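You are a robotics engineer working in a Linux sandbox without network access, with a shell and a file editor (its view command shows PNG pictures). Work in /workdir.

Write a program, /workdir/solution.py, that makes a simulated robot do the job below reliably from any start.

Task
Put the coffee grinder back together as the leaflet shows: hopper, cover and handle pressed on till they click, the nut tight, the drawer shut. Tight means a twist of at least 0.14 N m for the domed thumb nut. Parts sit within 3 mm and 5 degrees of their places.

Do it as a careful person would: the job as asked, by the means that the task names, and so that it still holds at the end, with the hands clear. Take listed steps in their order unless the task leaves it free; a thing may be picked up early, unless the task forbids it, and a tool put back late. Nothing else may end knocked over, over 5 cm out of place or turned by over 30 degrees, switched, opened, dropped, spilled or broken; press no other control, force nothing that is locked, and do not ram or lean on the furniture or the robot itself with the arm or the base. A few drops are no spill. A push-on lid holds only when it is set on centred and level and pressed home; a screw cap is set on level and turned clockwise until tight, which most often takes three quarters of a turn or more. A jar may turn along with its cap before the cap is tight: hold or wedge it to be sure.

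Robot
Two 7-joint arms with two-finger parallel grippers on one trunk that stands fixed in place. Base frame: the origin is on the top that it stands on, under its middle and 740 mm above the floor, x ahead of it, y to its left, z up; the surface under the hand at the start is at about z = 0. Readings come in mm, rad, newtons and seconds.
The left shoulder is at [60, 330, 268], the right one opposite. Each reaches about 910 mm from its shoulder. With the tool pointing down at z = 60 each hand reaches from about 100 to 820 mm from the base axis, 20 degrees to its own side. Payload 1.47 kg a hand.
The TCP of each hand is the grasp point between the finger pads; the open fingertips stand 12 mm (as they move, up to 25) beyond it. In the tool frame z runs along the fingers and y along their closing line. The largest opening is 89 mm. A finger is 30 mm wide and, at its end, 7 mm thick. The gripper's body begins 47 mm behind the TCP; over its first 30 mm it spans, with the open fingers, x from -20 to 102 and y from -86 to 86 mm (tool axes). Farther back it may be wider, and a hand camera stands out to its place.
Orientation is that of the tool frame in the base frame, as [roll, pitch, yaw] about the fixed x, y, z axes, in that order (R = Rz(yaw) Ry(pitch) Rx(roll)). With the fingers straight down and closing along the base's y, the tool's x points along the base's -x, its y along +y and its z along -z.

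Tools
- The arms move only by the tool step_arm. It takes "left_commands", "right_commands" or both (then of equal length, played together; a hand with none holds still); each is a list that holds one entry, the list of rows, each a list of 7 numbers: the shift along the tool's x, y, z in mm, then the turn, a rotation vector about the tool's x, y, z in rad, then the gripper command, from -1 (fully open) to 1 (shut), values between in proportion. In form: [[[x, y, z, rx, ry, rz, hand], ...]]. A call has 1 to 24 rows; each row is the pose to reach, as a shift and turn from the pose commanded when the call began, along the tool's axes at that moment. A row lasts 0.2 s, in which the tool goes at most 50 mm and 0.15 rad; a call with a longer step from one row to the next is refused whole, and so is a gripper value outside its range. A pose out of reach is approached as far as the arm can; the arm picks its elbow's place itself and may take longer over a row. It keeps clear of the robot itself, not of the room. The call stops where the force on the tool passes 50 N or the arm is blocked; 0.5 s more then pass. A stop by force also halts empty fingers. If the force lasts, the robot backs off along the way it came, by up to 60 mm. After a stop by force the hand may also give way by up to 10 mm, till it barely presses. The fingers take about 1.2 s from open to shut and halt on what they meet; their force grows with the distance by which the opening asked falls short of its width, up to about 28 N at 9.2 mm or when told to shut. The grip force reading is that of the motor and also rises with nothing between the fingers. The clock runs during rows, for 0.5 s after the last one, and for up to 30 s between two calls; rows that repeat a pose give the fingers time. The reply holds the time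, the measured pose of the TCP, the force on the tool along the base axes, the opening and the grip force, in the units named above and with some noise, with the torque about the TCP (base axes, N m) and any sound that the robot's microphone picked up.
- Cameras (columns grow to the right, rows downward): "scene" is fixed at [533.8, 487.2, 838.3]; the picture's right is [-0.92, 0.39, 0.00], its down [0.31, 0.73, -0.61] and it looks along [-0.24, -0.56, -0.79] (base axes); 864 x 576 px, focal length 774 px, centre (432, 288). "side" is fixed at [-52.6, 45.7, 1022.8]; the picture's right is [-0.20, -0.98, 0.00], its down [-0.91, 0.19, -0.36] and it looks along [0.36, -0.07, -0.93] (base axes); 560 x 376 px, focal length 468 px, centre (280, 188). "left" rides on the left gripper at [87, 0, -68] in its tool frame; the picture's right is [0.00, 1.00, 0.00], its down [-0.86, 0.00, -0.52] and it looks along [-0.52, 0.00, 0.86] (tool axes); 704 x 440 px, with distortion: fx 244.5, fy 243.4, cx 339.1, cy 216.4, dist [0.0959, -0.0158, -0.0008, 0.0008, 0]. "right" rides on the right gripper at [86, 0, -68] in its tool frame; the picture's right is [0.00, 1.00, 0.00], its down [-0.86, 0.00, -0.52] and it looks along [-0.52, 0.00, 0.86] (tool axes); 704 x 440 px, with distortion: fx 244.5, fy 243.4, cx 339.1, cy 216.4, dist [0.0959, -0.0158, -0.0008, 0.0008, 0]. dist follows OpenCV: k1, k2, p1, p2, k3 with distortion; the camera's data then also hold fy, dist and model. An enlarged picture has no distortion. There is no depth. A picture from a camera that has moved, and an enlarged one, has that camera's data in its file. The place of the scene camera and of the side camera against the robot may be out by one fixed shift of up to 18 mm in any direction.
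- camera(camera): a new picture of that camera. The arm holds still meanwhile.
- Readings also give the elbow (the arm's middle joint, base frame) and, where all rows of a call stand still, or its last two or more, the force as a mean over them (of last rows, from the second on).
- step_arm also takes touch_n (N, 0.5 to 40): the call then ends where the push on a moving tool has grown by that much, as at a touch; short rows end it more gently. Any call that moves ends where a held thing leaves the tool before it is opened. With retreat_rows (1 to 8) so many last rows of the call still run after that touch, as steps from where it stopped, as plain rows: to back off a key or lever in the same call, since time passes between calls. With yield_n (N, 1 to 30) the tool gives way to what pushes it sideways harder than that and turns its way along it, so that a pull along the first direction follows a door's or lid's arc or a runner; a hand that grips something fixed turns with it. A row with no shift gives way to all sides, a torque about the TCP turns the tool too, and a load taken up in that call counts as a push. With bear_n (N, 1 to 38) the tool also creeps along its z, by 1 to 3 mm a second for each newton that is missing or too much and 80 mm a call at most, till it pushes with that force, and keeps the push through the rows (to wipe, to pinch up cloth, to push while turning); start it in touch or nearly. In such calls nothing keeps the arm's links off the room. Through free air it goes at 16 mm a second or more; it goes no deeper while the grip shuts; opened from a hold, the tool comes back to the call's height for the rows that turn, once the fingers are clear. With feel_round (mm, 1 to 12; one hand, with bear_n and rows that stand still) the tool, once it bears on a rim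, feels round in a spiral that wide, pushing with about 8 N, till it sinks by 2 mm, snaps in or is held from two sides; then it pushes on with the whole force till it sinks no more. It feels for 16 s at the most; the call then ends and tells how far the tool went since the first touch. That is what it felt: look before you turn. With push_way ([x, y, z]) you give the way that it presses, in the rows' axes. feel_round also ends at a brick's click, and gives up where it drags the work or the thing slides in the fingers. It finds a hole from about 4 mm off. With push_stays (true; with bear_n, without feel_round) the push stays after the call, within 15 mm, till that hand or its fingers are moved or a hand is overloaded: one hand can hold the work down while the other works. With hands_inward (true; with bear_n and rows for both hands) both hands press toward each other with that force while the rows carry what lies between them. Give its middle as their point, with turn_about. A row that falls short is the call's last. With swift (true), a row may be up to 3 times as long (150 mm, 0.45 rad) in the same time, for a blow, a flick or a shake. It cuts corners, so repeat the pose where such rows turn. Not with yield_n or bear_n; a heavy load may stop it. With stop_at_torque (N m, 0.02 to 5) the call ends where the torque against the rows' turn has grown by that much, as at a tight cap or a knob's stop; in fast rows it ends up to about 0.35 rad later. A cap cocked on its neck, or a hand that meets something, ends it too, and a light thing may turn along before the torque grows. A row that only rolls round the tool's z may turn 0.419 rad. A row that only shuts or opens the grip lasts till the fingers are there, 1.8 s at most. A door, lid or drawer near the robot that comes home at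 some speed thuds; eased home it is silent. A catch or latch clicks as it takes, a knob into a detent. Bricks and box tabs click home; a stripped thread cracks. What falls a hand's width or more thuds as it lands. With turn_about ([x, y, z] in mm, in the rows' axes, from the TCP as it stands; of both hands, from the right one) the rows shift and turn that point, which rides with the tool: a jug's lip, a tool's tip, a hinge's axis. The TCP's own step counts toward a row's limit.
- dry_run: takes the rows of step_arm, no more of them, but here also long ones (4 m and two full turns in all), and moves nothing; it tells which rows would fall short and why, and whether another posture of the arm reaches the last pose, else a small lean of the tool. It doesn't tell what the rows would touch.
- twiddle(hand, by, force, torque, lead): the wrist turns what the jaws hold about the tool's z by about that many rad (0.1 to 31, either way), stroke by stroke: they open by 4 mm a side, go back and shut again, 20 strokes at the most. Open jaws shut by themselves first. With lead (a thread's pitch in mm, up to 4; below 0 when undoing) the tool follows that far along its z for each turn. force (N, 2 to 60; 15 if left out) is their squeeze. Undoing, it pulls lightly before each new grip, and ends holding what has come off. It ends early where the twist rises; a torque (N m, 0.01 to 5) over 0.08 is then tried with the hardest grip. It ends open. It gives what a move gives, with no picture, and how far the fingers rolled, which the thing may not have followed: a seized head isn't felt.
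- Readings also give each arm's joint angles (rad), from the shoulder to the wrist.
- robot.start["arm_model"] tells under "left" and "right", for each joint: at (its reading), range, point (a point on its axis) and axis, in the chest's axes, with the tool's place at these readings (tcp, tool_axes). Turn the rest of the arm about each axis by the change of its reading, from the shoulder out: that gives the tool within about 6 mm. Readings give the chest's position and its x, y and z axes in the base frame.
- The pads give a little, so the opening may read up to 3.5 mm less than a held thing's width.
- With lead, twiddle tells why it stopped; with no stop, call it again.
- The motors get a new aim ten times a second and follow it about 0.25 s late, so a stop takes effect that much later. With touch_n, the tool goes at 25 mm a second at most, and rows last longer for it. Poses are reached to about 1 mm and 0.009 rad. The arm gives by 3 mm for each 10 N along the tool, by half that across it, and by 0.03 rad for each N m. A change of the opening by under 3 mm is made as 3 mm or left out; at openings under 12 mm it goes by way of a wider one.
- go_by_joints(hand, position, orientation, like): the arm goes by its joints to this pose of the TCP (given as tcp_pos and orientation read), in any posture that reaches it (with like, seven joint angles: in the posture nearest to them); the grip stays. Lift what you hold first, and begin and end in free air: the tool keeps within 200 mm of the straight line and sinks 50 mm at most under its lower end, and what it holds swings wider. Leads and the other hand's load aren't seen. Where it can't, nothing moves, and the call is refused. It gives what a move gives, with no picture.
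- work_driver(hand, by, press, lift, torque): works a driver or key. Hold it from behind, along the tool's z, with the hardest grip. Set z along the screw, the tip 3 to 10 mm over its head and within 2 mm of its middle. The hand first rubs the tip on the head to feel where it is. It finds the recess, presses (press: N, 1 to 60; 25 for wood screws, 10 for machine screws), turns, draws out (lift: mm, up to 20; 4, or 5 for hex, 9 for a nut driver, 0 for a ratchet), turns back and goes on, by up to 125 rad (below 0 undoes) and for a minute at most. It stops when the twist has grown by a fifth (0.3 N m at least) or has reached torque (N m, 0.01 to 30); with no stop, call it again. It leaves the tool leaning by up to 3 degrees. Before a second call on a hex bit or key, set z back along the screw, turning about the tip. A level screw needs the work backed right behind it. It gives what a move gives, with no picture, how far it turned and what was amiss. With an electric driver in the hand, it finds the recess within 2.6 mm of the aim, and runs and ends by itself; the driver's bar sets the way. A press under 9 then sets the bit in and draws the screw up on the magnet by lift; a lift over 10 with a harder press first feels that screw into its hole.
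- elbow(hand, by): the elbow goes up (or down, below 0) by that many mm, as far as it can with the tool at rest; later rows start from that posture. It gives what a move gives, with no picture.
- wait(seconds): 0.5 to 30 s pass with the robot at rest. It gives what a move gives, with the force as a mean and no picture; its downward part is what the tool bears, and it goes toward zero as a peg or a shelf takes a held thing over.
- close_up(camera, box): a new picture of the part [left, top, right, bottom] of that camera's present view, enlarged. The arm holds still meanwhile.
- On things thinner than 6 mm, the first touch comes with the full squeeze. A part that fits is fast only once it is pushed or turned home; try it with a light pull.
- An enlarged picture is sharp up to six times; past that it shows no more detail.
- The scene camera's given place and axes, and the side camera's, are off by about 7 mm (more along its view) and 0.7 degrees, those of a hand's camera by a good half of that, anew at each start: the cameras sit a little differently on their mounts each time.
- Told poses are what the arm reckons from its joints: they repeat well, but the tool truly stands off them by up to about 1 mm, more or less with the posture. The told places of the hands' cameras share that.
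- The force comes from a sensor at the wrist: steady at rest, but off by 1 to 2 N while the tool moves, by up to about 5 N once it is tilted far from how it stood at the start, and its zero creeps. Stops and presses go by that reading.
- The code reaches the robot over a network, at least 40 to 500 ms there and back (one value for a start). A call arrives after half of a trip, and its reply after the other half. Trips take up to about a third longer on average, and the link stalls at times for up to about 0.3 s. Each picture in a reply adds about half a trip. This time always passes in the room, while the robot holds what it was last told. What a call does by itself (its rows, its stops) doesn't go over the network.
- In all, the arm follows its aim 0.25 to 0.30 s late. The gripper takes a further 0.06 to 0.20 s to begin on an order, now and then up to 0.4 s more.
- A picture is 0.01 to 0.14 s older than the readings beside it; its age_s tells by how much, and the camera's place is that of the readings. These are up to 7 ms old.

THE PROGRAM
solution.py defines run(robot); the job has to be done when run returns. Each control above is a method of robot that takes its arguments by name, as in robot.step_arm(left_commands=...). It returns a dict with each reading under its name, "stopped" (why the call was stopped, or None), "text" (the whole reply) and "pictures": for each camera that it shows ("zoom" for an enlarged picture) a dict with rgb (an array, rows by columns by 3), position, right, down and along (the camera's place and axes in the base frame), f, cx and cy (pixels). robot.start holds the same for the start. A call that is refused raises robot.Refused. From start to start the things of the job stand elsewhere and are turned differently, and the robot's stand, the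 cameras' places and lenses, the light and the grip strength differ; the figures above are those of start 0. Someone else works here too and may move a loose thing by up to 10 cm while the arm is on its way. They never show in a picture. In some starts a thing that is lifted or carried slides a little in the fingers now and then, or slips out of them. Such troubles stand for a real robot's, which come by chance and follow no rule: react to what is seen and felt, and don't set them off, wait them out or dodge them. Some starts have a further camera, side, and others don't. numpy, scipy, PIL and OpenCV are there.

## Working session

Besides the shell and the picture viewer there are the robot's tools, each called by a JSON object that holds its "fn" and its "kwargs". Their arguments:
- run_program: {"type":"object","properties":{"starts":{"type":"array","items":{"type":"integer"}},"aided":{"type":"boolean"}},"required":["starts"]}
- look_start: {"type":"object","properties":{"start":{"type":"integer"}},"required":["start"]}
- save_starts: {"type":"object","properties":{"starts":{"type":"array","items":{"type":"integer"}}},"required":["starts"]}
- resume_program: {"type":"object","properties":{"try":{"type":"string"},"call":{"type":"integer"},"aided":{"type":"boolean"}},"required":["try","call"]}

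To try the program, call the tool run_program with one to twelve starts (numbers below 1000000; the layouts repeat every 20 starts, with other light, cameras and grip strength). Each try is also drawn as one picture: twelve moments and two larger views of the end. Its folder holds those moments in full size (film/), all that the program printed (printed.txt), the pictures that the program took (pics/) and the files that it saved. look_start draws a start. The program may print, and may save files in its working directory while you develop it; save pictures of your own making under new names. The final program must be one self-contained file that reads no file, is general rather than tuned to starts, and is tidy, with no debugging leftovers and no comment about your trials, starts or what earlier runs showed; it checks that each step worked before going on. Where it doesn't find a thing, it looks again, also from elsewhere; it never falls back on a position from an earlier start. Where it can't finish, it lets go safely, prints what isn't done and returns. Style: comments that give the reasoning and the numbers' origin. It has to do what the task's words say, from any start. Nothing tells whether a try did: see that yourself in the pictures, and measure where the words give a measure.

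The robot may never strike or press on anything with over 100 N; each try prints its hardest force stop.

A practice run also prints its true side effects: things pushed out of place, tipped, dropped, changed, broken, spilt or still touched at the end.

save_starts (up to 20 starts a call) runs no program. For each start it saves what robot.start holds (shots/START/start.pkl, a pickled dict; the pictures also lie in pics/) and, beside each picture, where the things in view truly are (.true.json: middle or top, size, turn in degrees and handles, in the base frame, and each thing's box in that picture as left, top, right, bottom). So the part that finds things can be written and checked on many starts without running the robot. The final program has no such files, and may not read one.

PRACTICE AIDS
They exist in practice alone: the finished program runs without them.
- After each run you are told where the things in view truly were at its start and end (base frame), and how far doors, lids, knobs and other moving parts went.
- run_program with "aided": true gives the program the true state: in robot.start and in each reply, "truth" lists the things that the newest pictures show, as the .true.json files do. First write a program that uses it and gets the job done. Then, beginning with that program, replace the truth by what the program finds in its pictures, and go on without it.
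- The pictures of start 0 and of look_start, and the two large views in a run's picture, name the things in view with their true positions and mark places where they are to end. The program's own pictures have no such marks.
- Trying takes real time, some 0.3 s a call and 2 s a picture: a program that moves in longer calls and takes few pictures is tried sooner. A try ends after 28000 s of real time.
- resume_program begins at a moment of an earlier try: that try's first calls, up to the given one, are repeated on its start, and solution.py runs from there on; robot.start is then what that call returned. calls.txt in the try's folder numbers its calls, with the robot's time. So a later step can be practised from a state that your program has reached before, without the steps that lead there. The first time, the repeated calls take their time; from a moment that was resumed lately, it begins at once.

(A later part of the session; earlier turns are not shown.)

```bash
cd /workdir; grep -n "=====\|CHECKPOINT\|Trying\|STOP\|REFUSED\|While\|random\|HEARD\|twiddle\|put_down\|pick " runs/042_start47/printed.txt | grep -v " fit " | cut -c1-220 | head -90
```

```text
1:[0 0s] ===== finding the grinder
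3:[8 12s]  random route right 3
17:[66 131s] CHECKPOINT 0 real 200 cpu 45
18:[66 131s] ===== drawer
26:[78 150s] pick ring lean 0.00 cost 1.3 gap 68 w 52.2 [ 0.    0.   46.64]
30:[95 180s] put_down [420.6 105.6  10. ] y120.0 t0.0
35:[111 206s] pick drawer lean 0.00 cost 0.9 gap 85 w 69 [20.    0.   30.52]
47:Trying again: the drawer is not shut
52:Trying again: the drawer is not shut
57:[244 452s] CHECKPOINT 1 real 627 cpu 93
58:[244 452s] ===== burr ring
61:[250 460s] pick ring lean 0.00 cost 1.0 gap 68 w 52.2 [ 0.    0.   46.64]
70:[287 526s] CHECKPOINT 2 real 714 cpu 107
71:[287 526s] ===== spindle
74:[293 535s] pick spindle lean 0.00 cost 0.5 gap 24 w 7.9 [  0.    0.  130.8]
83:[333 609s] CHECKPOINT 3 real 839 cpu 116
84:[333 609s] ===== hopper
89:[339 618s] pick hopper lean 0.50 cost 3.2 gap 19 w 3.1 [-44.02  -6.6   63.4 ]
104:[399 732s] HEARD snap
108:[413 750s] CHECKPOINT 4 real 1043 cpu 126
109:[413 750s] ===== cover
115:[435 782s] pick cover lean 0.00 cost 0.7 gap 41 w 25 [ 0.    0.   50.86]
139:[515 915s] HEARD snap
143:[525 931s] CHECKPOINT 5 real 1311 cpu 139
144:[525 931s] ===== collar
150:[545 964s] pick collar lean 0.00 cost 1.5 gap 46 w 29.7 [ 0.    0.   25.74]
159:[584 1033s] CHECKPOINT 6 real 1470 cpu 148
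160:[584 1033s] ===== washer
166:[611 1073s] pick washer lean 0.00 cost 2.5 gap 38 w 22.1 [ 0.   0.  25.7]
175:[647 1131s] CHECKPOINT 7 real 1628 cpu 155
176:[647 1131s] ===== crank
189:[692 1208s] pick crank lean 0.40 cost 9.2 gap 36 w 20.2 [ 0.   -9.44 33.82]
190:[694 1212s]  random route left 4
192:Trying again: the crank is no longer where it was
201:[725 1267s] pick crank lean 0.40 cost 9.6 gap 36 w 20.2 [ 0.   11.74 32.84]
203:Trying again: the fingers missed the crank
222:[838 1473s] pick crank lean 0.60 cost 6.9 gap 36 w 20.2 [ 0.   -4.31 36.39]
231:[879 1536s] CHECKPOINT 8 real 2272 cpu 276
232:[879 1536s] ===== nut
242:[928 1615s] STOP go_by_joints stopped (right hand): the arm was blocked; the commanded pose is now the measured one
243:Trying again: stopped (right hand): the arm was blocked; the commanded pose is now the measured one
244:[929 1617s] STOP step_arm stopped in row 5 (right hand): the arm was blocked (forearm on something outside); the commanded pose is now the measured one
245:While making safe: stopped in row 5 (right hand): the arm was blocked (forearm on something outside); the commanded pose is now the measured one
246:[930 1618s] STOP step_arm stopped in row 5 (right hand): the arm was blocked (forearm on something outside); the commanded pose is now the measured one
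247:While making safe: stopped in row 5 (right hand): the arm was blocked (forearm on something outside); the commanded pose is now the measured one
248:[931 1620s] STOP go_by_joints stopped (right hand): the arm was blocked; the commanded pose is now the measured one
249:While making safe: stopped (right hand): the arm was blocked; the commanded pose is now the measured one
```

View /workdir/runs/042_start42/film.png

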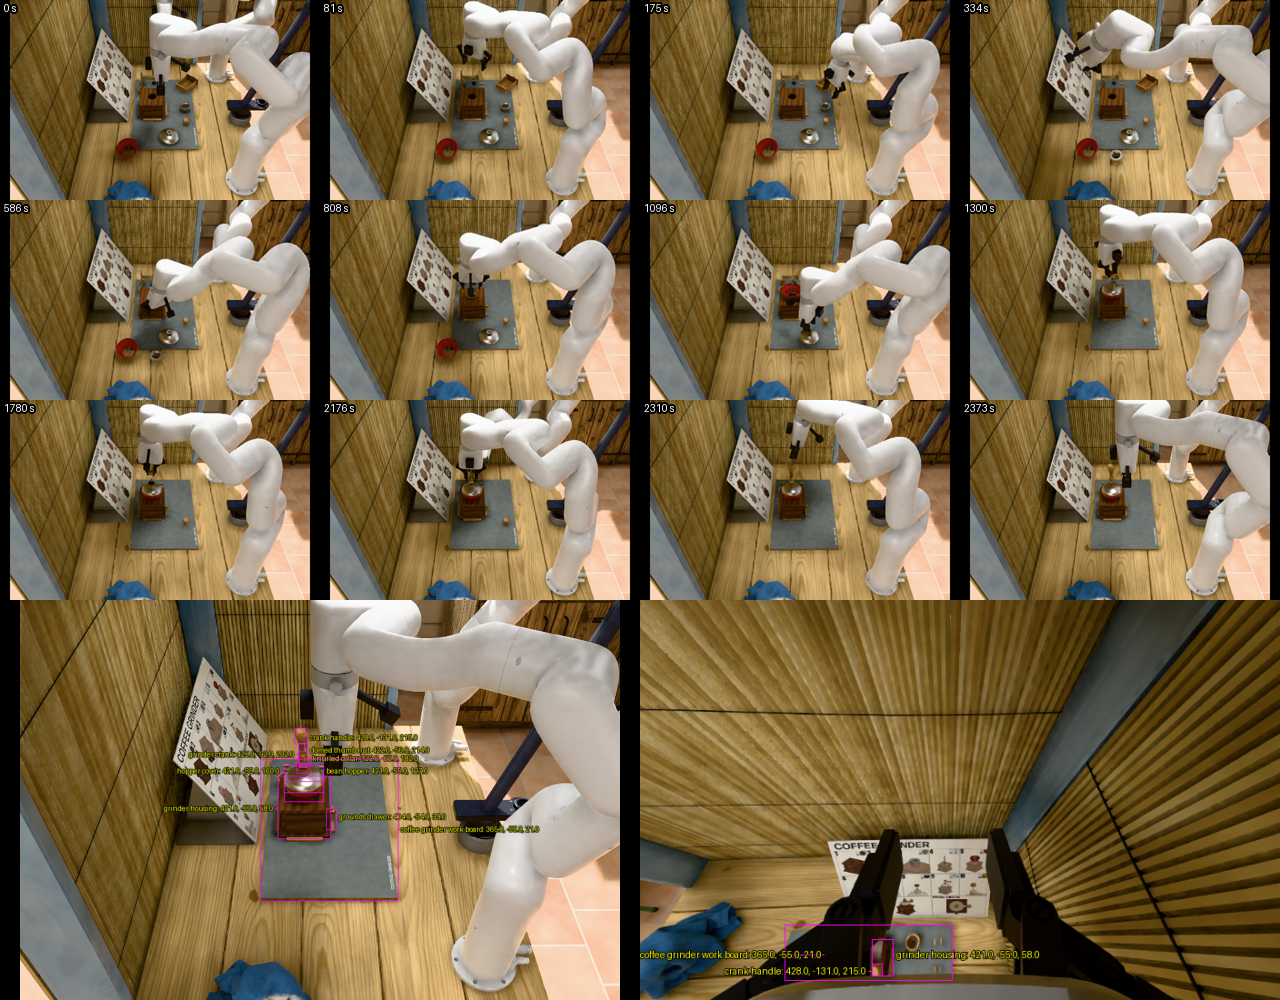

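```bash
cd /workdir; sed -n 1,116p runs/042_start42/printed.txt | cut -c1-200
```

```text
[0 0s] ===== finding the grinder
[9 14s]  fit find_housing housing 0.33 e272 [421.3 -56.8  59.9] y-0.0 t0.0 moved [1.3 1.2 2.4] 0.0deg TRUE [420.0, -55.0, 58.0] y-90.0 t0
[9 14s]  random route right 2
[24 41s]  fit calibrate housing 0.38 e647 [421.  -54.7  57.5] y0.7 t0.0 moved [-0.4  2.2 -0. ] 0.8deg TRUE [420.0, -55.0, 58.0] y-90.0 t0
[24 41s]  fit calibrate housing 0.38 e646 [421.  -54.7  57.5] y0.7 t0.0 moved [0. 0. 0.] 0.0deg TRUE [420.0, -55.0, 58.0] y-90.0 t0
[24 41s]  fit calibrate housing 0.38 e648 [421.  -54.7  57.5] y0.7 t0.0 moved [-0. -0. -0.] 0.0deg TRUE [420.0, -55.0, 58.0] y-90.0 t0
[24 41s] mount [-1.8 -1.8 -0.3] y-0.5 t0.4
[65 108s]  matches hopper False (0.25 e51 [523. 197.  26.] t10) (0.02 e-20 [ 502. -135.   32.] t21) (0.04 e-21 [126. 290.  23.] t6)
[65 108s]  matches cover False (0.40 e45 [344. 115.  27.] t1) (0.07 e-1 [262.  33.  21.] t7) (0.03 e-14 [ 162. -390.   16.] t2)
[65 108s]  matches drawer False (0.30 e96 [ 233. -240.   28.] t0) (0.22 e55 [ 248. -224.   29.] t1) (0.14 e15 [ 267. -238.   28.] t3)
[65 108s]  matches ring False (0.54 e116 [261. -55.  25.] t0) (0.03 e-13 [514. 275.  18.] t10) (0.04 e-14 [ 567. -312.   14.] t8)
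[65 108s]  matches crank False (0.21 e21 [355. -69.  22.] t6) (0.12 e5 [417.  12.  24.] t4) (0.11 e2 [ 435. -317.   15.] t9)
[65 108s]  matches collar False (0.47 e55 [ 477. -250.   18.] t3) (0.18 e9 [ 419. -249.   11.] t1) (0.12 e2 [261.  36.  12.] t6)
[65 108s]  matches handle False (0.61 e48 [261.  35.  23.] t1) (0.10 e-0 [ 420. -255.   21.] t4) (0.09 e-1 [ 482. -239.   27.] t3)
[65 108s]  matches washer False (0.43 e36 [ 416. -249.   19.] t2) (0.24 e13 [ 422. -180.    9.] t15) (0.06 e-3 [219. 122.   7.] t25)
[65 108s]  matches nut False (0.48 e32 [ 422. -180.   16.] t2) (0.10 e-0 [ 397. -309.   12.] t3) (0.07 e-1 [ 375. -179.   15.] t6)
[66 140s] CHECKPOINT 0 real 210 cpu 45
[66 140s] ===== drawer
[73 150s]  fit look_closely drawer 0.37 e373 [ 233.9 -239.8   28.8] y48.0 t0.4 moved [0.6 0.4 1.2] 0.3deg TRUE [233.0, -240.0, 29.0] y-43.0 t0
[73 150s]  matches drawer True (0.40 e131 [ 234. -240.   29.] t1) (0.25 e65 [ 248. -225.   29.] t1) (0.27 e63 [ 234. -240.   28.] t176)
[73 150s]  fit look_closely drawer 0.37 e349 [ 233.8 -239.7   28.7] y48.0 t0.9 moved [-0.  -0.  -0.2] 0.4deg TRUE [233.0, -240.0, 29.0] y-43.0 t0
[73 150s]  fit look_closely drawer 0.26 e222 [ 247.7 -224.5   28.5] y-131.9 t0.7 moved [ 0.1  0.2 -0.3] 0.2deg TRUE [233.0, -240.0, 29.0] y-43.0 t0
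[73 150s]  fit levelled drawer 0.37 e366 [ 233.9 -239.8   29.2] y48.0 t0.0 moved [-0.  0.  0.] 0.0deg TRUE [233.0, -240.0, 29.0] y-43.0 t0
[79 162s]  fit look_closely ring 0.59 e396 [262.4 -54.4  26.1] y-0.0 t0.2 moved [1.2 1.1 1. ] 0.3deg TRUE [261.0, -55.0, 26.0] y-142.0 t0
[79 162s]  fit levelled ring 0.58 e394 [262.3 -54.3  26. ] y-0.0 t0.0 moved [-0.1  0.1  0. ] 0.0deg TRUE [261.0, -55.0, 26.0] y-142.0 t0
[79 162s] pick ring lean 0.00 cost 1.1 gap 68 w 52.2 [ 0.    0.   46.64]
[83 179s]  fit pick ring 0.57 e125 [262.5 -54.9  26. ] y-0.0 t0.0 moved [ 0.2 -0.6  0. ] 0.0deg TRUE [261.0, -55.0, 26.0] y-142.0 t0
[95 196s]  fit seen_in_hand ring 0.60 e114 [263.5 -53.7  26.6] y0.2 t0.5 moved [1.7 0.7 1. ] 0.6deg TRUE [262.0, -54.0, 26.0] y-142.0 t0
[96 198s]  gap 51.7
[96 198s] put_down [401.  225.3   0. ] y-30.0 t0.0
[101 206s]  fit seen_in_hand ring 0.62 e119 [402.  224.6  62.8] y-30.0 t0.7 moved [-0.4  0.2  0.5] 0.1deg TRUE [400.0, 225.0, 62.0] y-172.0 t0
[101 206s]  load [0. 0. 0.] y0.0 t0.0 51.7 TRUE [400.0, 225.0, 62.0] y-172.0 t0
[114 231s]  fit look_closely ring 0.61 e402 [402.5 226.   16.1] y-30.0 t0.1 moved [1.  0.4 0.2] 0.2deg TRUE [401.0, 226.0, 16.0] y-172.0 t0
[114 231s]  fit levelled ring 0.61 e405 [402.6 226.1  16. ] y-30.0 t0.0 moved [0.  0.1 0. ] 0.0deg TRUE [401.0, 226.0, 16.0] y-172.0 t0
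[121 244s]  fit look_closely crank 0.06 e-14 [356.7 -71.2  16. ] y91.8 t1.6 moved [ 2.1 -2.  -6.1] 5.4deg TRUE [435.0, -307.0, 9.0] y-5.0 t90
[121 244s]  matches crank True (0.21 e29 [350. -49.  26.] t34) (0.19 e24 [354. -42.  25.] t178) (0.11 e1 [355. -49.  20.] t7)
[121 244s]  fit look_closely crank 0.20 e76 [349.8 -48.6  26.2] y89.8 t32.2 moved [ 0.2  0.1 -0. ] 1.5deg TRUE [435.0, -307.0, 9.0] y-5.0 t90
[121 244s]  fit look_closely crank 0.23 e102 [354.2 -41.6  24.9] y-89.5 t178.6 moved [-0.1  0.2  0.4] 1.0deg TRUE [435.0, -307.0, 9.0] y-5.0 t90
[135 273s]  fit calibrate housing 0.40 e611 [419.9 -54.8  57.4] y0.2 t0.0 moved [-1.1 -0.1 -0.1] 0.5deg TRUE [420.0, -55.0, 58.0] y-90.0 t0
[135 273s]  fit calibrate housing 0.40 e615 [419.9 -54.8  57.5] y0.3 t0.0 moved [-0.   0.   0.1] 0.1deg TRUE [420.0, -55.0, 58.0] y-90.0 t0
[135 273s]  fit calibrate housing 0.40 e613 [419.9 -54.8  57.5] y0.3 t0.0 moved [ 0. -0.  0.] 0.0deg TRUE [420.0, -55.0, 58.0] y-90.0 t0
[135 273s] mount [ 2.8 -2.1 -8.1] y0.3 t0.6
[141 286s]  fit look_closely crank 0.21 e78 [354.8 -45.1  23.2] y-89.9 t175.4 moved [ 0.5 -3.4 -1.8] 5.5deg TRUE [435.0, -307.0, 9.0] y-5.0 t90
[141 286s]  matches crank True (0.17 e15 [352. -59.  16.] t92) (0.17 e14 [360. -49.  20.] t97) (0.12 e4 [344. -40.  21.] t82)
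[141 286s]  fit look_closely crank 0.13 e20 [352.4 -59.2  16.2] y-86.7 t92.7 moved [0.  0.  0.1] 1.0deg TRUE [435.0, -307.0, 9.0] y-5.0 t90
[141 286s]  fit look_closely crank 0.19 e56 [359.4 -49.3  19.4] y89.6 t99.0 moved [-0.4 -0.2 -0.3] 2.5deg TRUE [435.0, -307.0, 9.0] y-5.0 t90
Trying again: there is no way to move the crank to a free place
[146 297s]   peek housing [420.0, -55.0, 58.0] y-90.0 t0 | hopper [522.0, 196.0, 27.0] y158.0 t10 | cover [343.0, 115.0, 29.0] y-90.0 t0 | spindle [475.0, -180.0, 86.0] y-90.0 t0 | crank [435.0, -307.
[154 315s]  fit look_closely drawer 0.35 e314 [ 233.8 -239.7   29. ] y48.1 t1.0 moved [-0.1  0.  -0.2] 1.0deg TRUE [233.0, -240.0, 29.0] y-43.0 t0
[154 315s]  matches drawer True (0.41 e132 [ 234. -240.   29.] t1) (0.35 e87 [ 234. -240.   28.] t176) (0.27 e70 [ 246. -227.   29.] t2)
[154 315s]  fit look_closely drawer 0.35 e315 [ 233.8 -239.7   29.1] y48.1 t1.0 moved [ 0.1  0.  -0.1] 0.3deg TRUE [233.0, -240.0, 29.0] y-43.0 t0
[154 315s]  fit look_closely drawer 0.34 e268 [ 233.8 -239.9   27.6] y48.1 t175.8 moved [ 0.  -0.4 -0.4] 0.4deg TRUE [233.0, -240.0, 29.0] y-43.0 t0
[154 315s]  fit levelled drawer 0.33 e298 [ 233.6 -239.7   29.2] y48.0 t0.0 moved [-0.1 -0.   0. ] 0.1deg TRUE [233.0, -240.0, 29.0] y-43.0 t0
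[160 329s]  fit look_closely crank 0.26 e123 [351.2 -41.2  15.2] y-89.3 t178.6 moved [-3.5  3.9 -8. ] 3.8deg TRUE [435.0, -307.0, 9.0] y-5.0 t90
[160 329s]  matches crank True (0.11 e1 [353. -51.  18.] t9) (0.10 e1 [352. -50.  11.] t171) (0.10 e0 [355. -72.  18.] t6)
[160 329s]  fit look_closely crank 0.07 e-14 [352.4 -51.4  18.5] y-89.3 t9.3 moved [-0.4  0.1  0.1] 0.5deg TRUE [435.0, -307.0, 9.0] y-5.0 t90
[160 329s]  fit look_closely crank 0.10 e-1 [352.7 -50.3  11.2] y90.4 t170.3 moved [ 0.3 -0.1 -0. ] 1.2deg TRUE [435.0, -307.0, 9.0] y-5.0 t90
[175 360s]  fit calibrate housing 0.39 e632 [419.8 -54.8  57.5] y0.0 t0.0 moved [-1.2 -0.1  0. ] 0.7deg TRUE [420.0, -55.0, 58.0] y-90.0 t0
[175 360s]  fit calibrate housing 0.39 e630 [419.7 -54.8  57.6] y-0.1 t0.0 moved [-0.  -0.   0.1] 0.1deg TRUE [420.0, -55.0, 58.0] y-90.0 t0
[175 360s]  fit calibrate housing 0.39 e630 [419.7 -54.8  57.6] y-0.1 t0.0 moved [-0. -0.  0.] 0.0deg TRUE [420.0, -55.0, 58.0] y-90.0 t0
[175 360s] mount [ 3.3 -2.2 -8.1] y0.5 t0.6
[181 372s]  fit look_closely crank 0.17 e42 [351.6 -40.2   7.2] y-89.3 t179.4 moved [ 0.3  1.1 -8. ] 1.7deg TRUE [435.0, -307.0, 9.0] y-5.0 t90
[181 372s]  matches crank True (0.20 e29 [351. -61.  25.] t2) (0.14 e9 [352. -28.  20.] t94) (0.13 e8 [354. -58.  25.] t172)
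[181 372s]  fit look_closely crank 0.20 e59 [351.8 -60.9  24.5] y88.6 t2.3 moved [ 0.3 -0.1 -0.3] 0.7deg TRUE [435.0, -307.0, 9.0] y-5.0 t90
[181 372s]  fit look_closely crank 0.09 e-8 [351.9 -28.1  19.4] y84.0 t92.2 moved [ 0.2  0.  -0.7] 1.9deg TRUE [435.0, -307.0, 9.0] y-5.0 t90
[181 372s] pick crank lean 0.20 cost 8.3 gap 36 w 20.2 [ 0.   11.17 32.54]
[187 388s]  fit pick crank 0.22 e36 [350.8 -58.3  24.5] y87.5 t2.3 moved [-1.   2.6  0. ] 1.2deg TRUE [435.0, -307.0, 9.0] y-5.0 t90
Trying again: the fingers missed the crank
[204 416s]   peek housing [420.0, -55.0, 58.0] y-90.0 t0 | hopper [522.0, 196.0, 27.0] y158.0 t10 | cover [343.0, 115.0, 29.0] y-90.0 t0 | spindle [475.0, -180.0, 86.0] y-90.0 t0 | crank [435.0, -307.
[212 433s]  fit look_closely drawer 0.34 e310 [ 233.7 -239.7   29.1] y48.1 t1.1 moved [ 0.1 -0.  -0.1] 1.1deg TRUE [233.0, -240.0, 29.0] y-43.0 t0
[212 433s]  matches drawer True (0.41 e132 [ 234. -240.   29.] t1) (0.35 e91 [ 233. -240.   28.] t176) (0.26 e63 [ 246. -226.   29.] t2)
[212 433s]  fit look_closely drawer 0.34 e313 [ 233.7 -239.7   29.2] y48.1 t1.0 moved [ 0.1  0.  -0.1] 0.2deg TRUE [233.0, -240.0, 29.0] y-43.0 t0
[212 433s]  fit look_closely drawer 0.34 e267 [ 233.7 -239.9   27.6] y48.1 t175.8 moved [ 0.3 -0.4 -0.3] 0.2deg TRUE [233.0, -240.0, 29.0] y-43.0 t0
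[212 433s]  fit levelled drawer 0.33 e302 [ 233.6 -239.7   29.2] y48.0 t0.0 moved [-0.1  0.   0. ] 0.1deg TRUE [233.0, -240.0, 29.0] y-43.0 t0
[218 444s]  fit look_closely crank 0.15 e35 [353.4 -57.7  23. ] y88.4 t4.0 moved [ 1.7  3.2 -1.6] 1.7deg TRUE [435.0, -307.0, 9.0] y-5.0 t90
[218 444s]  matches crank True (0.15 e13 [352. -51.  27.] t5) (0.13 e7 [347. -47.  18.] t93) (0.09 e-2 [354. -59.  20.] t90)
[218 444s]  fit look_closely crank 0.16 e56 [352.1 -51.6  25.7] y-87.8 t3.9 moved [ 0.4 -0.4 -1.1] 1.1deg TRUE [435.0, -307.0, 9.0] y-5.0 t90
[218 444s]  fit look_closely crank 0.12 e17 [346.8 -46.3  18.3] y89.6 t92.0 moved [-0.1  0.3  0.3] 0.5deg TRUE [435.0, -307.0, 9.0] y-5.0 t90
[224 455s]  matches crank True (0.22 e15 [351. -52.  13.] t177) (0.05 e-10 [ 359. -135.   19.] t82) (0.05 e-13 [ 215. -129.   24.] t18)
[232 473s]  fit look_closely crank 0.19 e49 [353.2 -50.7   7.2] y90.4 t177.5 moved [ 1.9  1.1 -6.3] 1.5deg TRUE [435.0, -307.0, 9.0] y-5.0 t90
[232 473s]  matches crank True (0.17 e15 [345. -62.  20.] t89) (0.13 e5 [356. -58.  21.] t2) (0.11 e2 [357. -46.  21.] t173)
[232 473s]  fit look_closely crank 0.21 e64 [344.3 -61.8  20.7] y90.7 t83.3 moved [-0.5  0.5  0.4] 5.7deg TRUE [435.0, -307.0, 9.0] y-5.0 t90
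[232 473s]  fit look_closely crank 0.13 e12 [356.2 -58.5  20.5] y93.5 t2.3 moved [ 0.3 -0.1 -0.5] 0.8deg TRUE [435.0, -307.0, 9.0] y-5.0 t90
[232 473s] pick crank lean 0.60 cost 11.4 gap 36 w 20.2 [  0.   -18.53  29.91]
[234 479s]  random route left 5
[240 499s]  fit pick crank 0.10 e1 [344.  -62.4  20.7] y91.0 t83.3 moved [-0.3 -0.5  0. ] 0.3deg TRUE [435.0, -307.0, 9.0] y-5.0 t90
Trying again: the fingers missed the crank
[256 524s]   peek housing [420.0, -55.0, 58.0] y-90.0 t0 | hopper [522.0, 196.0, 27.0] y158.0 t10 | cover [343.0, 115.0, 29.0] y-90.0 t0 | spindle [475.0, -180.0, 86.0] y-90.0 t0 | crank [435.0, -307.
[262 533s]  fit look_closely drawer 0.39 e376 [ 234.3 -239.8   29.2] y48.1 t0.6 moved [ 0.7 -0.1 -0. ] 0.6deg TRUE [233.0, -240.0, 29.0] y-43.0 t0
[262 533s]  matches drawer True (0.42 e139 [ 234. -240.   29.] t1) (0.35 e89 [ 234. -240.   28.] t176) (0.24 e54 [ 246. -227.   29.] t5)
[262 533s]  fit look_closely drawer 0.39 e385 [ 234.2 -239.8   29.3] y48.0 t0.6 moved [ 0. -0. -0.] 0.0deg TRUE [233.0, -240.0, 29.0] y-43.0 t0
[262 533s]  fit look_closely drawer 0.31 e223 [ 234.2 -239.9   27.9] y47.9 t176.0 moved [ 0.1 -0.4 -0.4] 0.4deg TRUE [233.0, -240.0, 29.0] y-43.0 t0
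[262 533s]  fit levelled drawer 0.38 e362 [ 234.2 -239.7   29.2] y48.0 t0.0 moved [-0.   0.1  0. ] 0.1deg TRUE [233.0, -240.0, 29.0] y-43.0 t0
[269 547s]  fit look_closely crank 0.18 e62 [342.7 -58.1  16.3] y90.7 t87.4 moved [-1.7  3.7 -4.3] 4.0deg TRUE [435.0, -307.0, 9.0] y-5.0 t90
[269 547s]  matches crank True (0.25 e27 [350. -58.  20.] t30) (0.18 e22 [353. -51.  24.] t2) (0.14 e10 [351. -57.  29.] t5)
[269 547s]  fit look_closely crank 0.21 e69 [349.7 -57.7  20.1] y-89.3 t29.1 moved [ 0.1  0.1 -0. ] 1.1deg TRUE [435.0, -307.0, 9.0] y-5.0 t90
[269 547s]  fit look_closely crank 0.17 e61 [353.4 -50.8  23.6] y-89.5 t2.1 moved [ 0.2 -0.2 -0.3] 0.6deg TRUE [435.0, -307.0, 9.0] y-5.0 t90
[275 558s]  matches crank True (0.27 e40 [415.  13.  18.] t176) (0.03 e-8 [245.  68.  16.] t91)
[283 580s]  fit look_closely crank 0.20 e64 [424.3   8.9  20.7] y-179.3 t176.0 moved [ 8.8 -4.5  2.8] 4.5deg TRUE [435.0, -307.0, 9.0] y-5.0 t90
[283 580s]  matches crank True (0.18 e19 [424.  16.  27.] t3) (0.15 e11 [425.   8.  20.] t72) (0.12 e4 [414.  16.  28.] t9)
[283 580s]  fit look_closely crank 0.20 e80 [424.6  15.6  27. ] y-179.1 t2.9 moved [ 0.2 -0.1 -0.3] 0.8deg TRUE [435.0, -307.0, 9.0] y-5.0 t90
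[283 580s]  fit look_closely crank 0.11 e4 [425.3   7.6  20. ] y-173.8 t70.6 moved [ 0.5 -0.   0.4] 1.6deg TRUE [435.0, -307.0, 9.0] y-5.0 t90
[283 580s] pick drawer lean 0.00 cost 0.9 gap 85 w 69 [20.    0.   30.52]
[289 594s]  fit pick drawer 0.31 e76 [ 234.1 -240.    29.2] y48.1 t0.0 moved [-0.1 -0.2  0. ] 0.2deg TRUE [233.0, -240.0, 29.0] y-43.0 t0
[301 611s]  fit seen_in_hand drawer 0.16 e13 [ 235.2 -241.    29.9] y48.0 t2.6 moved [ 1.2 -0.8  0.5] 2.8deg TRUE [234.0, -240.0, 29.0] y-42.0 t0
[302 613s]  gap 70.0
[304 617s]  fit seen_in_hand drawer 0.16 e13 [296.1 -56.2  62.9] y0.8 t1.0 moved [-0.2  0.8 -0.5] 2.1deg TRUE [296.0, -56.0, 62.0] y-89.0 t1
[304 617s]  load [ 0.6 -0.  -1.7] y0.0 t2.1 70.0 TRUE [296.0, -56.0, 62.0] y-89.0 t1
[309 625s]   force [281.5 -56.5  58.7] [-0.1  0.2 -0.8]
[312 631s]   force [292.2 -56.7  53.4] [-0.2  0.3 -0.1]
[318 647s]  fed drawer [ 2.8  0.3 -0.1]
[327 662s]  fit look_closely drawer 0.22 e96 [345.5 -55.1  36.9] y0.8 t6.9 moved [-2.1  0.4 -4.6] 7.3deg TRUE [345.0, -55.0, 38.0] y-90.0 t6
[343 696s]  fit see_housing housing 0.55 e274 [422.  -55.3  57.7] y1.0 t0.0 moved [ 1.1 -0.6  0.2] 0.2deg TRUE [421.0, -55.0, 58.0] y-90.0 t0
[349 706s]  fit look_closely drawer 0.25 e23 [403.7 -55.1  40.5] y-0.0 t1.6 moved [-1.1  0.5  1.3] 1.8deg TRUE [404.0, -55.0, 39.0] y-90.0 t0
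[350 708s] CHECKPOINT 1 real 945 cpu 134
[350 708s] ===== burr ring
```

```bash
cd /workdir; sed -n '1,57p;176,250p' runs/042_start47/printed.txt | cut -c1-200
```

```text
[0 0s] ===== finding the grinder
[8 12s]  fit find_housing housing 0.33 e279 [422.3 -53.3  54.9] y0.3 t0.0 moved [-1.7  0.7 -2.6] 0.3deg TRUE [420.0, -55.0, 58.0] y-90.0 t0
[8 12s]  random route right 3
[24 37s]  fit calibrate housing 0.38 e616 [420.6 -54.4  57.4] y0.3 t0.0 moved [-1.7 -1.1 -0.1] 0.0deg TRUE [420.0, -55.0, 58.0] y-90.0 t0
[24 37s]  fit calibrate housing 0.38 e616 [420.6 -54.4  57.5] y0.4 t0.0 moved [0. 0. 0.] 0.1deg TRUE [420.0, -55.0, 58.0] y-90.0 t0
[24 37s]  fit calibrate housing 0.37 e613 [420.6 -54.4  57.4] y0.4 t0.0 moved [-0. -0. -0.] 0.0deg TRUE [420.0, -55.0, 58.0] y-90.0 t0
[24 37s] mount [-4.7  3.3  1.3] y0.0 t0.6
[65 100s]  matches hopper False (0.30 e55 [517. 182.  27.] t11) (0.03 e-4 [ 247. -305.   21.] t6) (0.01 e-7 [ 236. -292.   21.] t3)
[65 100s]  matches cover False (0.42 e52 [297. 113.  28.] t2) (0.07 e-2 [249. 228.  12.] t6) (0.05 e-9 [ 582. -407.   18.] t3)
[65 100s]  matches drawer False (0.27 e61 [ 244. -287.   28.] t1) (0.19 e34 [ 231. -299.   26.] t4) (0.20 e33 [ 230. -301.   27.] t1)
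[65 100s]  matches ring False (0.49 e102 [279. -47.  25.] t0) (0.05 e-10 [484. -24.  36.] t6) (0.02 e-18 [ 271. -234.   27.] t9)
[65 100s]  matches crank False (0.23 e34 [417.  14.  24.] t4) (0.20 e19 [354. -57.  23.] t6) (0.16 e16 [ 385. -268.   22.] t5)
[65 100s]  matches collar False (0.43 e50 [ 476. -249.   19.] t4) (0.15 e7 [251. 232.   3.] t5) (0.12 e3 [ 507. -310.    2.] t3)
[65 100s]  matches handle False (0.56 e53 [247. 230.  15.] t2) (0.08 e-2 [548. 199.  19.] t7) (0.07 e-4 [ 110. -358.   18.] t3)
[65 100s]  matches washer False (0.49 e49 [ 440. -258.   11.] t3) (0.16 e7 [ 504. -307.    0.] t13) (0.08 e-1 [221.  74.   8.] t34)
[65 100s]  matches nut False (0.34 e23 [ 504. -307.    6.] t2) (0.08 e-2 [ 398. -234.   20.] t10) (0.04 e-5 [  99. -369.    8.] t14)
[66 131s] CHECKPOINT 0 real 200 cpu 45
[66 131s] ===== drawer
[72 140s]  fit look_closely drawer 0.29 e244 [ 243.4 -286.9   28.6] y-135.3 t0.6 moved [-0.2  0.6  0.9] 0.5deg TRUE [243.0, -288.0, 29.0] y134.0 t0
[72 140s]  matches drawer True (0.35 e105 [ 243. -287.   29.] t1) (0.23 e45 [ 243. -287.   25.] t175) (0.17 e31 [ 231. -299.   27.] t4)
[72 140s]  fit look_closely drawer 0.29 e246 [ 243.4 -286.9   28.7] y-135.3 t0.6 moved [-0.   0.1  0.1] 0.1deg TRUE [243.0, -288.0, 29.0] y134.0 t0
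[72 140s]  fit look_closely drawer 0.23 e126 [ 243.1 -287.1   25.3] y-135.4 t175.9 moved [-0.1 -0.3  0.2] 1.2deg TRUE [243.0, -288.0, 29.0] y134.0 t0
[72 140s]  fit levelled drawer 0.29 e240 [ 243.5 -286.7   29.2] y-135.4 t0.0 moved [0.1 0.2 0. ] 0.1deg TRUE [243.0, -288.0, 29.0] y134.0 t0
[78 150s]  fit look_closely ring 0.61 e412 [279.9 -47.4  26.3] y-0.0 t0.0 moved [ 1.  -0.2  1.2] 0.3deg TRUE [279.0, -48.0, 26.0] y119.0 t0
[78 150s]  fit levelled ring 0.61 e410 [279.9 -47.3  26. ] y-0.0 t0.0 moved [0. 0. 0.] 0.0deg TRUE [279.0, -48.0, 26.0] y119.0 t0
[78 150s] pick ring lean 0.00 cost 1.3 gap 68 w 52.2 [ 0.    0.   46.64]
[82 163s]  fit pick ring 0.59 e128 [279.7 -47.5  26. ] y-0.0 t0.0 moved [-0.1 -0.1  0. ] 0.0deg TRUE [279.0, -48.0, 26.0] y119.0 t0
[94 178s]  fit seen_in_hand ring 0.64 e124 [279.9 -48.6  26.8] y-0.1 t0.6 moved [ 0.2 -0.5  0.9] 0.4deg TRUE [279.0, -49.0, 26.0] y119.0 t0
[95 180s]  gap 52.0
[95 180s] put_down [420.6 105.6  10. ] y120.0 t0.0
[99 186s]  fit seen_in_hand ring 0.56 e105 [421.1 106.6  70.8] y119.9 t0.3 moved [ 0.4  0.5 -0.9] 0.8deg TRUE [421.0, 106.0, 71.0] y-121.0 t0
[99 186s]  load [0. 0. 0.] y0.0 t0.0 52.0 TRUE [421.0, 106.0, 71.0] y-121.0 t0
[111 206s]  fit look_closely ring 0.61 e406 [421.8 106.   26.1] y119.9 t0.1 moved [ 1.4 -0.  -0.1] 0.3deg TRUE [421.0, 105.0, 26.0] y-121.0 t0
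[111 206s]  fit levelled ring 0.61 e406 [421.8 106.   26. ] y119.9 t0.0 moved [ 0. -0.  0.] 0.0deg TRUE [421.0, 105.0, 26.0] y-121.0 t0
[111 206s] pick drawer lean 0.00 cost 0.9 gap 85 w 69 [20.    0.   30.52]
[117 216s]  fit pick drawer 0.31 e76 [ 243.5 -287.    29.2] y-135.5 t0.0 moved [ 0.  -0.3  0. ] 0.1deg TRUE [243.0, -288.0, 29.0] y134.0 t0
[129 231s]  fit seen_in_hand drawer 0.18 e15 [ 243.3 -287.1   29.5] y-135.1 t0.5 moved [-0.2  0.  -0.4] 0.5deg TRUE [243.0, -288.0, 29.0] y134.0 t0
[130 233s]  gap 70.4
[135 260s]  fit seen_in_hand drawer 0.14 e7 [296.6 -54.8  62.3] y0.5 t0.8 moved [0.3 0.4 0.2] 1.2deg TRUE [297.0, -55.0, 61.0] y-90.0 t0
[135 260s]  load [0. 0. 0.] y0.0 t0.0 70.4 TRUE [297.0, -55.0, 61.0] y-90.0 t0
[140 267s]   force [281.5 -55.2  58.3] [ 0.1  0.3 -0.3]
[143 273s]   force [291.  -55.6  51.2] [0.2 0.  0.3]
[146 285s]  fed drawer [ 2.6 -0.  -0.1]
[155 298s]  fit look_closely drawer 0.25 e117 [346.2 -54.3  37.4] y0.5 t6.6 moved [-0.8  0.6 -3. ] 6.6deg TRUE [346.0, -55.0, 38.0] y-90.0 t6
[171 330s]  fit see_housing housing 0.55 e273 [421.8 -54.6  57.7] y0.6 t0.0 moved [ 1.2 -0.2  0.2] 0.2deg TRUE [421.0, -55.0, 58.0] y-90.0 t0
[177 339s]  fit look_closely drawer 0.41 e30 [405.  -52.5  39.4] y0.7 t0.9 moved [0.4 2.3 0.2] 0.9deg TRUE [404.0, -54.0, 39.0] y-90.0 t0
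Trying again: the drawer is not shut
[180 343s]   peek housing [421.0, -55.0, 58.0] y-90.0 t0 | hopper [516.0, 180.0, 27.0] y-87.0 t12 | cover [297.0, 112.0, 29.0] y81.0 t0 | spindle [475.0, -180.0, 86.0] y-90.0 t0 | crank [389.0, -271.0
[186 352s]  fit look_closely drawer 0.27 e23 [403.5 -54.3  39.1] y0.2 t0.8 moved [-1.5 -1.8 -0.3] 1.5deg TRUE [404.0, -54.0, 39.0] y-90.0 t0
[204 385s]  fit see_housing housing 0.55 e268 [422.  -54.8  57.5] y0.6 t0.0 moved [ 0.2 -0.3  0. ] 0.0deg TRUE [421.0, -55.0, 58.0] y-90.0 t0
[210 395s]  fit look_closely drawer 0.39 e29 [404.8 -52.5  40.3] y0.9 t1.3 moved [-0.   2.5  1.1] 1.4deg TRUE [404.0, -54.0, 39.0] y-90.0 t0
Trying again: the drawer is not shut
[213 398s]   peek housing [421.0, -55.0, 58.0] y-90.0 t0 | hopper [516.0, 180.0, 27.0] y-87.0 t12 | cover [297.0, 112.0, 29.0] y81.0 t0 | spindle [475.0, -180.0, 86.0] y-90.0 t0 | crank [389.0, -271.0
[219 408s]  fit look_closely drawer 0.27 e24 [403.7 -54.3  39.3] y0.2 t0.8 moved [-1.1 -1.8 -1. ] 2.0deg TRUE [404.0, -54.0, 39.0] y-90.0 t0
[237 441s]  fit see_housing housing 0.56 e276 [421.9 -54.6  57.5] y0.6 t0.0 moved [-0.2  0.2  0. ] 0.0deg TRUE [421.0, -55.0, 58.0] y-90.0 t0
[243 451s]  fit look_closely drawer 0.22 e18 [403.4 -54.3  40.9] y0.2 t0.7 moved [-1.2  0.4  1.7] 0.7deg TRUE [404.0, -55.0, 39.0] y-90.0 t0
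[244 452s] CHECKPOINT 1 real 627 cpu 93
[647 1131s] ===== crank
[655 1145s]  fit look_closely crank 0.11 e5 [416.7  12.1  21.5] y1.1 t2.6 moved [-0.8 -2.3 -2.9] 2.5deg TRUE [390.0, -271.0, 24.0] y-112.0 t40
[655 1145s]  matches crank True (0.17 e14 [423.  13.  23.] t3) (0.18 e10 [425.   5.  17.] t72) (0.08 e-1 [406.  12.  19.] t15)
[655 1145s]  fit look_closely crank 0.17 e39 [422.9  13.3  23.8] y1.2 t6.5 moved [0.  0.4 0.3] 3.4deg TRUE [390.0, -271.0, 24.0] y-112.0 t40
[655 1145s]  fit look_closely crank 0.20 e55 [424.5   4.9  16.6] y-179.5 t72.0 moved [-0.1 -0.  -0.1] 1.3deg TRUE [390.0, -271.0, 24.0] y-112.0 t40
[663 1155s]  matches crank True (0.25 e31 [414.  13.  14.] t173) (0.22 e23 [297. 167.  33.] t36) (0.09 e-1 [457. 166.  20.] t36)
[674 1177s]  fit look_closely crank 0.04 e-31 [415.5   8.5  15.9] y-179.1 t169.7 moved [ 1.3 -4.3  2.1] 8.5deg TRUE [390.0, -271.0, 24.0] y-112.0 t40
[674 1177s]  matches crank True (0.22 e32 [417.  19.  31.] t4) (0.21 e28 [435.  23.  19.] t177) (0.25 e17 [424.  22.  13.] t98)
[674 1177s]  fit look_closely crank 0.22 e95 [417.9  19.1  31.2] y-179.7 t4.4 moved [0.6 0.2 0.1] 0.2deg TRUE [390.0, -271.0, 24.0] y-112.0 t40
[674 1177s]  fit look_closely crank 0.17 e56 [435.5  22.9  19.5] y-179.5 t178.6 moved [ 0.  -0.2  0.1] 1.4deg TRUE [390.0, -271.0, 24.0] y-112.0 t40
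[686 1199s]  fit see_housing housing 0.35 e153 [422.5 -54.3  57.9] y0.5 t0.0 moved [ 0.8 -0.2  0.4] 0.0deg TRUE [421.0, -55.0, 58.0] y-90.0 t0
[692 1208s]  fit see_spindle spindle 0.29 e43 [422.2 -54.1 139. ] y-88.8 t0.2 moved [-0.3  0.2 -0.1] 0.7deg TRUE [421.0, -54.0, 139.0] y-90.0 t0
[692 1208s] spindle tip [-0.51  0.51  0.  ] [422.4 -54.3  62.7] y-88.8 t0.3 TRUE [421.0, -54.0, 139.0] y-90.0 t0
[692 1208s] pick crank lean 0.40 cost 9.2 gap 36 w 20.2 [ 0.   -9.44 33.82]
[694 1212s]  random route left 4
[699 1232s]  fit pick crank 0.27 e51 [414.6  21.   31.2] y179.8 t4.4 moved [-3.3  1.9  0. ] 0.5deg TRUE [390.0, -271.0, 24.0] y-112.0 t40
Trying again: the crank is no longer where it was
[702 1236s]   peek housing [421.0, -55.0, 58.0] y-90.0 t0 | hopper [421.0, -55.0, 127.0] y-55.0 t0 | cover [421.0, -55.0, 160.0] y81.0 t0 | spindle [421.0, -54.0, 139.0] y-90.0 t0 | crank [390.0, -271
[710 1246s]  fit look_closely crank 0.12 e14 [417.6  15.9  26.7] y-177.9 t7.1 moved [-0.3 -3.2 -4.5] 3.7deg TRUE [390.0, -271.0, 24.0] y-112.0 t40
[710 1246s]  matches crank True (0.23 e33 [417.  13.  24.] t4) (0.22 e31 [405.  13.  24.] t3) (0.14 e9 [412.  13.  21.] t175)
[710 1246s]  fit look_closely crank 0.15 e33 [416.7  12.5  24.6] y0.9 t5.2 moved [ 0.  -0.2  0.3] 1.3deg TRUE [390.0, -271.0, 24.0] y-112.0 t40
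[710 1246s]  fit look_closely crank 0.21 e85 [405.2  12.7  24. ] y0.7 t3.2 moved [ 0.  -0.2 -0.2] 0.5deg TRUE [390.0, -271.0, 24.0] y-112.0 t40
[719 1260s]  fit see_housing housing 0.42 e164 [421.9 -54.2  57.6] y0.6 t0.0 moved [-0.6  0.1  0.1] 0.1deg TRUE [421.0, -55.0, 58.0] y-90.0 t0
[725 1267s]  fit see_spindle spindle 0.35 e66 [422.1 -53.8 139. ] y-87.5 t0.1 moved [ 0.2  0.4 -0.2] 0.6deg TRUE [421.0, -54.0, 139.0] y-90.0 t0
[725 1267s] spindle tip [0.27 0.47 0.  ] [422.  -53.9  62.9] y-87.2 t0.1 TRUE [421.0, -54.0, 139.0] y-90.0 t0
[725 1267s] pick crank lean 0.40 cost 9.6 gap 36 w 20.2 [ 0.   11.74 32.84]
[731 1279s]  fit pick crank 0.23 e35 [407.2  13.8  24. ] y-1.9 t3.2 moved [2.  1.1 0. ] 2.6deg TRUE [390.0, -271.0, 24.0] y-112.0 t40
Trying again: the fingers missed the crank
[747 1300s]   peek housing [421.0, -56.0, 58.0] y-89.0 t0 | hopper [421.0, -56.0, 127.0] y-55.0 t0 | cover [421.0, -56.0, 160.0] y81.0 t0 | spindle [421.0, -55.0, 139.0] y-89.0 t0 | crank [390.0, -271
[757 1314s]  fit look_closely crank 0.20 e59 [405.1  12.7  23.3] y0.4 t3.6 moved [-0.1  0.  -0.7] 1.8deg TRUE [390.0, -271.0, 24.0] y-112.0 t40
[757 1314s]  matches crank True (0.17 e13 [424.  12.  22.] t5) (0.21 e13 [425.  11.  20.] t6) (0.11 e1 [418.  14.  14.] t91)
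[757 1314s]  fit look_closely crank 0.17 e41 [424.5  12.2  22.1] y179.5 t5.5 moved [0.1 0.1 0.2] 1.0deg TRUE [390.0, -271.0, 24.0] y-112.0 t40
[757 1314s]  fit look_closely crank 0.15 e21 [424.7  11.6  20.7] y4.5 t7.1 moved [-0.1  0.1  0.4] 3.3deg TRUE [390.0, -271.0, 24.0] y-112.0 t40
[763 1323s]  matches crank True (0.17 e17 [353. -41.  24.] t9) (0.08 e-1 [530.   7.   7.] t90) (0.07 e-5 [359. -36.  27.] t3)
[771 1343s]  fit look_closely crank 0.09 e-8 [352.5 -39.5  18.7] y-87.2 t12.5 moved [-0.2  1.4 -4.8] 6.9deg TRUE [390.0, -271.0, 24.0] y-112.0 t40
[771 1343s]  matches crank True (0.21 e33 [346. -54.  26.] t35) (0.14 e9 [351. -39.  28.] t9) (0.14 e9 [343. -51.  16.] t91)
[771 1343s]  fit look_closely crank 0.13 e25 [346.5 -54.4  24.1] y89.3 t35.5 moved [ 0.8 -0.1 -1.7] 0.9deg TRUE [390.0, -271.0, 24.0] y-112.0 t40
[771 1343s]  fit look_closely crank 0.14 e27 [351.2 -38.3  27.6] y-85.0 t9.3 moved [ 0.2  0.4 -0.6] 0.9deg TRUE [390.0, -271.0, 24.0] y-112.0 t40
[819 1412s]  matches crank True (0.29 e45 [ 391. -270.   23.] t38) (0.06 e-9 [ 245. -422.   20.] t37) (0.04 e-17 [ 497. -422.   20.] t38)
[825 1452s]  fit look_closely crank 0.41 e282 [ 390.1 -270.7   24.6] y-110.8 t39.6 moved [-0.8 -0.4  1.4] 1.6deg TRUE [390.0, -271.0, 24.0] y-112.0 t40
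[825 1452s]  matches crank True (0.44 e105 [ 390. -271.   24.] t39) (0.17 e21 [ 385. -268.   23.] t4) (0.16 e19 [ 379. -266.   18.] t100)
[825 1452s]  fit look_closely crank 0.41 e285 [ 390.1 -270.8   24.5] y-110.8 t39.5 moved [-0.1 -0.   0.4] 0.1deg TRUE [390.0, -271.0, 24.0] y-112.0 t40
[825 1452s]  fit look_closely crank 0.17 e58 [ 384.6 -268.3   23.4] y-110.8 t4.2 moved [-0.4 -0.1  0.2] 1.1deg TRUE [390.0, -271.0, 24.0] y-112.0 t40
[832 1465s]  fit see_housing housing 0.48 e180 [421.2 -54.9  57.5] y0.9 t0.0 moved [-0.7 -0.7  0. ] 0.3deg TRUE [421.0, -56.0, 58.0] y-89.0 t0
[838 1473s]  fit see_spindle spindle 0.36 e75 [421.6 -54.7 139. ] y-87.8 t0.3 moved [ 0.5  0.2 -0.1] 1.9deg TRUE [421.0, -55.0, 139.0] y-89.0 t0
[838 1473s] spindle tip [0.7  0.49 0.  ] [421.5 -55.   62.8] y-87.7 t0.3 TRUE [421.0, -55.0, 139.0] y-89.0 t0
[838 1473s] pick crank lean 0.60 cost 6.9 gap 36 w 20.2 [ 0.   -4.31 36.39]
[843 1481s]  fit pick crank 0.46 e73 [ 390.6 -271.    24.5] y-110.7 t39.5 moved [ 0.6 -0.2  0. ] 0.2deg TRUE [390.0, -271.0, 24.0] y-112.0 t40
[855 1496s]  fit seen_in_hand crank 0.20 e19 [ 393.2 -271.1   26.6] y-112.4 t38.3 moved [2.2 0.3 2.1] 2.9deg TRUE [390.0, -271.0, 24.0] y-110.0 t38
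[856 1498s]  gap 20.1
[861 1504s]  fit seen_in_hand crank 0.27 e32 [423.6 -90.  247.5] y-87.4 t5.3 moved [ 0.   0.4 -4.8] 2.4deg TRUE [423.0, -91.0, 248.0] y-86.0 t2
[861 1504s]  load [-0.   0.1 -3.3] y0.0 t0.2 20.1 TRUE [423.0, -91.0, 248.0] y-86.0 t2
[862 1506s]   force [417.4 -54.5 273.9] [ 0.1  0.5 -0.3]
[868 1519s]  fed crank [-0.1 -0.1 -1.5]
[878 1535s]  fit look_closely crank 0.37 e221 [422.1 -92.7 200.7] y-88.5 t4.4 moved [ 0.  -1.3 -0.6] 4.6deg TRUE [421.0, -93.0, 201.0] y-89.0 t5
[879 1536s] CHECKPOINT 8 real 2272 cpu 276
[879 1536s] ===== nut
[887 1552s]  fit look_closely nut 0.37 e87 [ 502.7 -308.7    8.3] y0.0 t0.4 moved [-0.9 -1.3  2.2] 1.7deg TRUE [502.0, -309.0, 10.0] y-59.0 t0
[887 1552s]  fit levelled nut 0.36 e82 [ 502.5 -308.6    9.5] y0.0 t0.0 moved [-0.2  0.1  0. ] 0.0deg TRUE [502.0, -309.0, 10.0] y-59.0 t0
[898 1570s]  fit see_housing housing 0.43 e176 [421.7 -55.4  57.5] y0.9 t0.0 moved [ 0.5 -0.5 -0. ] 0.0deg TRUE [421.0, -56.0, 58.0] y-89.0 t0
[905 1579s]  fit see_spindle spindle 0.38 e20 [421.6 -55.6 139.2] y-86.6 t0.1 moved [-0.1 -0.2  0.1] 0.3deg TRUE [421.0, -56.0, 139.0] y-89.0 t0
[905 1579s] spindle tip [-0.3  -0.14  0.  ] [421.7 -55.7  63.1] y-131.6 t0.1 TRUE [421.0, -56.0, 139.0] y-89.0 t0
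[924 1608s]  fit calibrate housing 0.31 e301 [420.9 -55.3  57.6] y0.5 t0.0 moved [-0.8  0.1  0.1] 0.3deg TRUE [421.0, -56.0, 58.0] y-89.0 t0
[924 1608s]  fit calibrate housing 0.33 e316 [420.9 -55.3  57.6] y0.5 t0.0 moved [ 0.  -0.   0.1] 0.0deg TRUE [421.0, -56.0, 58.0] y-89.0 t0
[924 1608s]  fit calibrate housing 0.33 e315 [420.9 -55.3  57.6] y0.5 t0.0 moved [ 0. -0.  0.] 0.0deg TRUE [421.0, -56.0, 58.0] y-89.0 t0
[924 1608s] mount [ 0.1 -0.9  3.6] y-0.3 t0.2
[928 1615s] STOP go_by_joints stopped (right hand): the arm was blocked; the commanded pose is now the measured one
Trying again: stopped (right hand): the arm was blocked; the commanded pose is now the measured one
[929 1617s] STOP step_arm stopped in row 5 (right hand): the arm was blocked (forearm on something outside); the commanded pose is now the measured one
While making safe: stopped in row 5 (right hand): the arm was blocked (forearm on something outside); the commanded pose is now the measured one
[930 1618s] STOP step_arm stopped in row 5 (right hand): the arm was blocked (forearm on something outside); the commanded pose is now the measured one
While making safe: stopped in row 5 (right hand): the arm was blocked (forearm on something outside); the commanded pose is now the measured one
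[931 1620s] STOP go_by_joints stopped (right hand): the arm was blocked; the commanded pose is now the measured one
While making safe: stopped (right hand): the arm was blocked; the commanded pose is now the measured one
[932 1620s]   peek housing [421.0, -56.0, 58.0] y-89.0 t0 | hopper [421.0, -56.0, 127.0] y-55.0 t0 | cover [421.0, -56.0, 160.0] y81.0 t0 | spindle [421.0, -56.0, 139.0] y-89.0 t0 | crank [421.0, -93.
```

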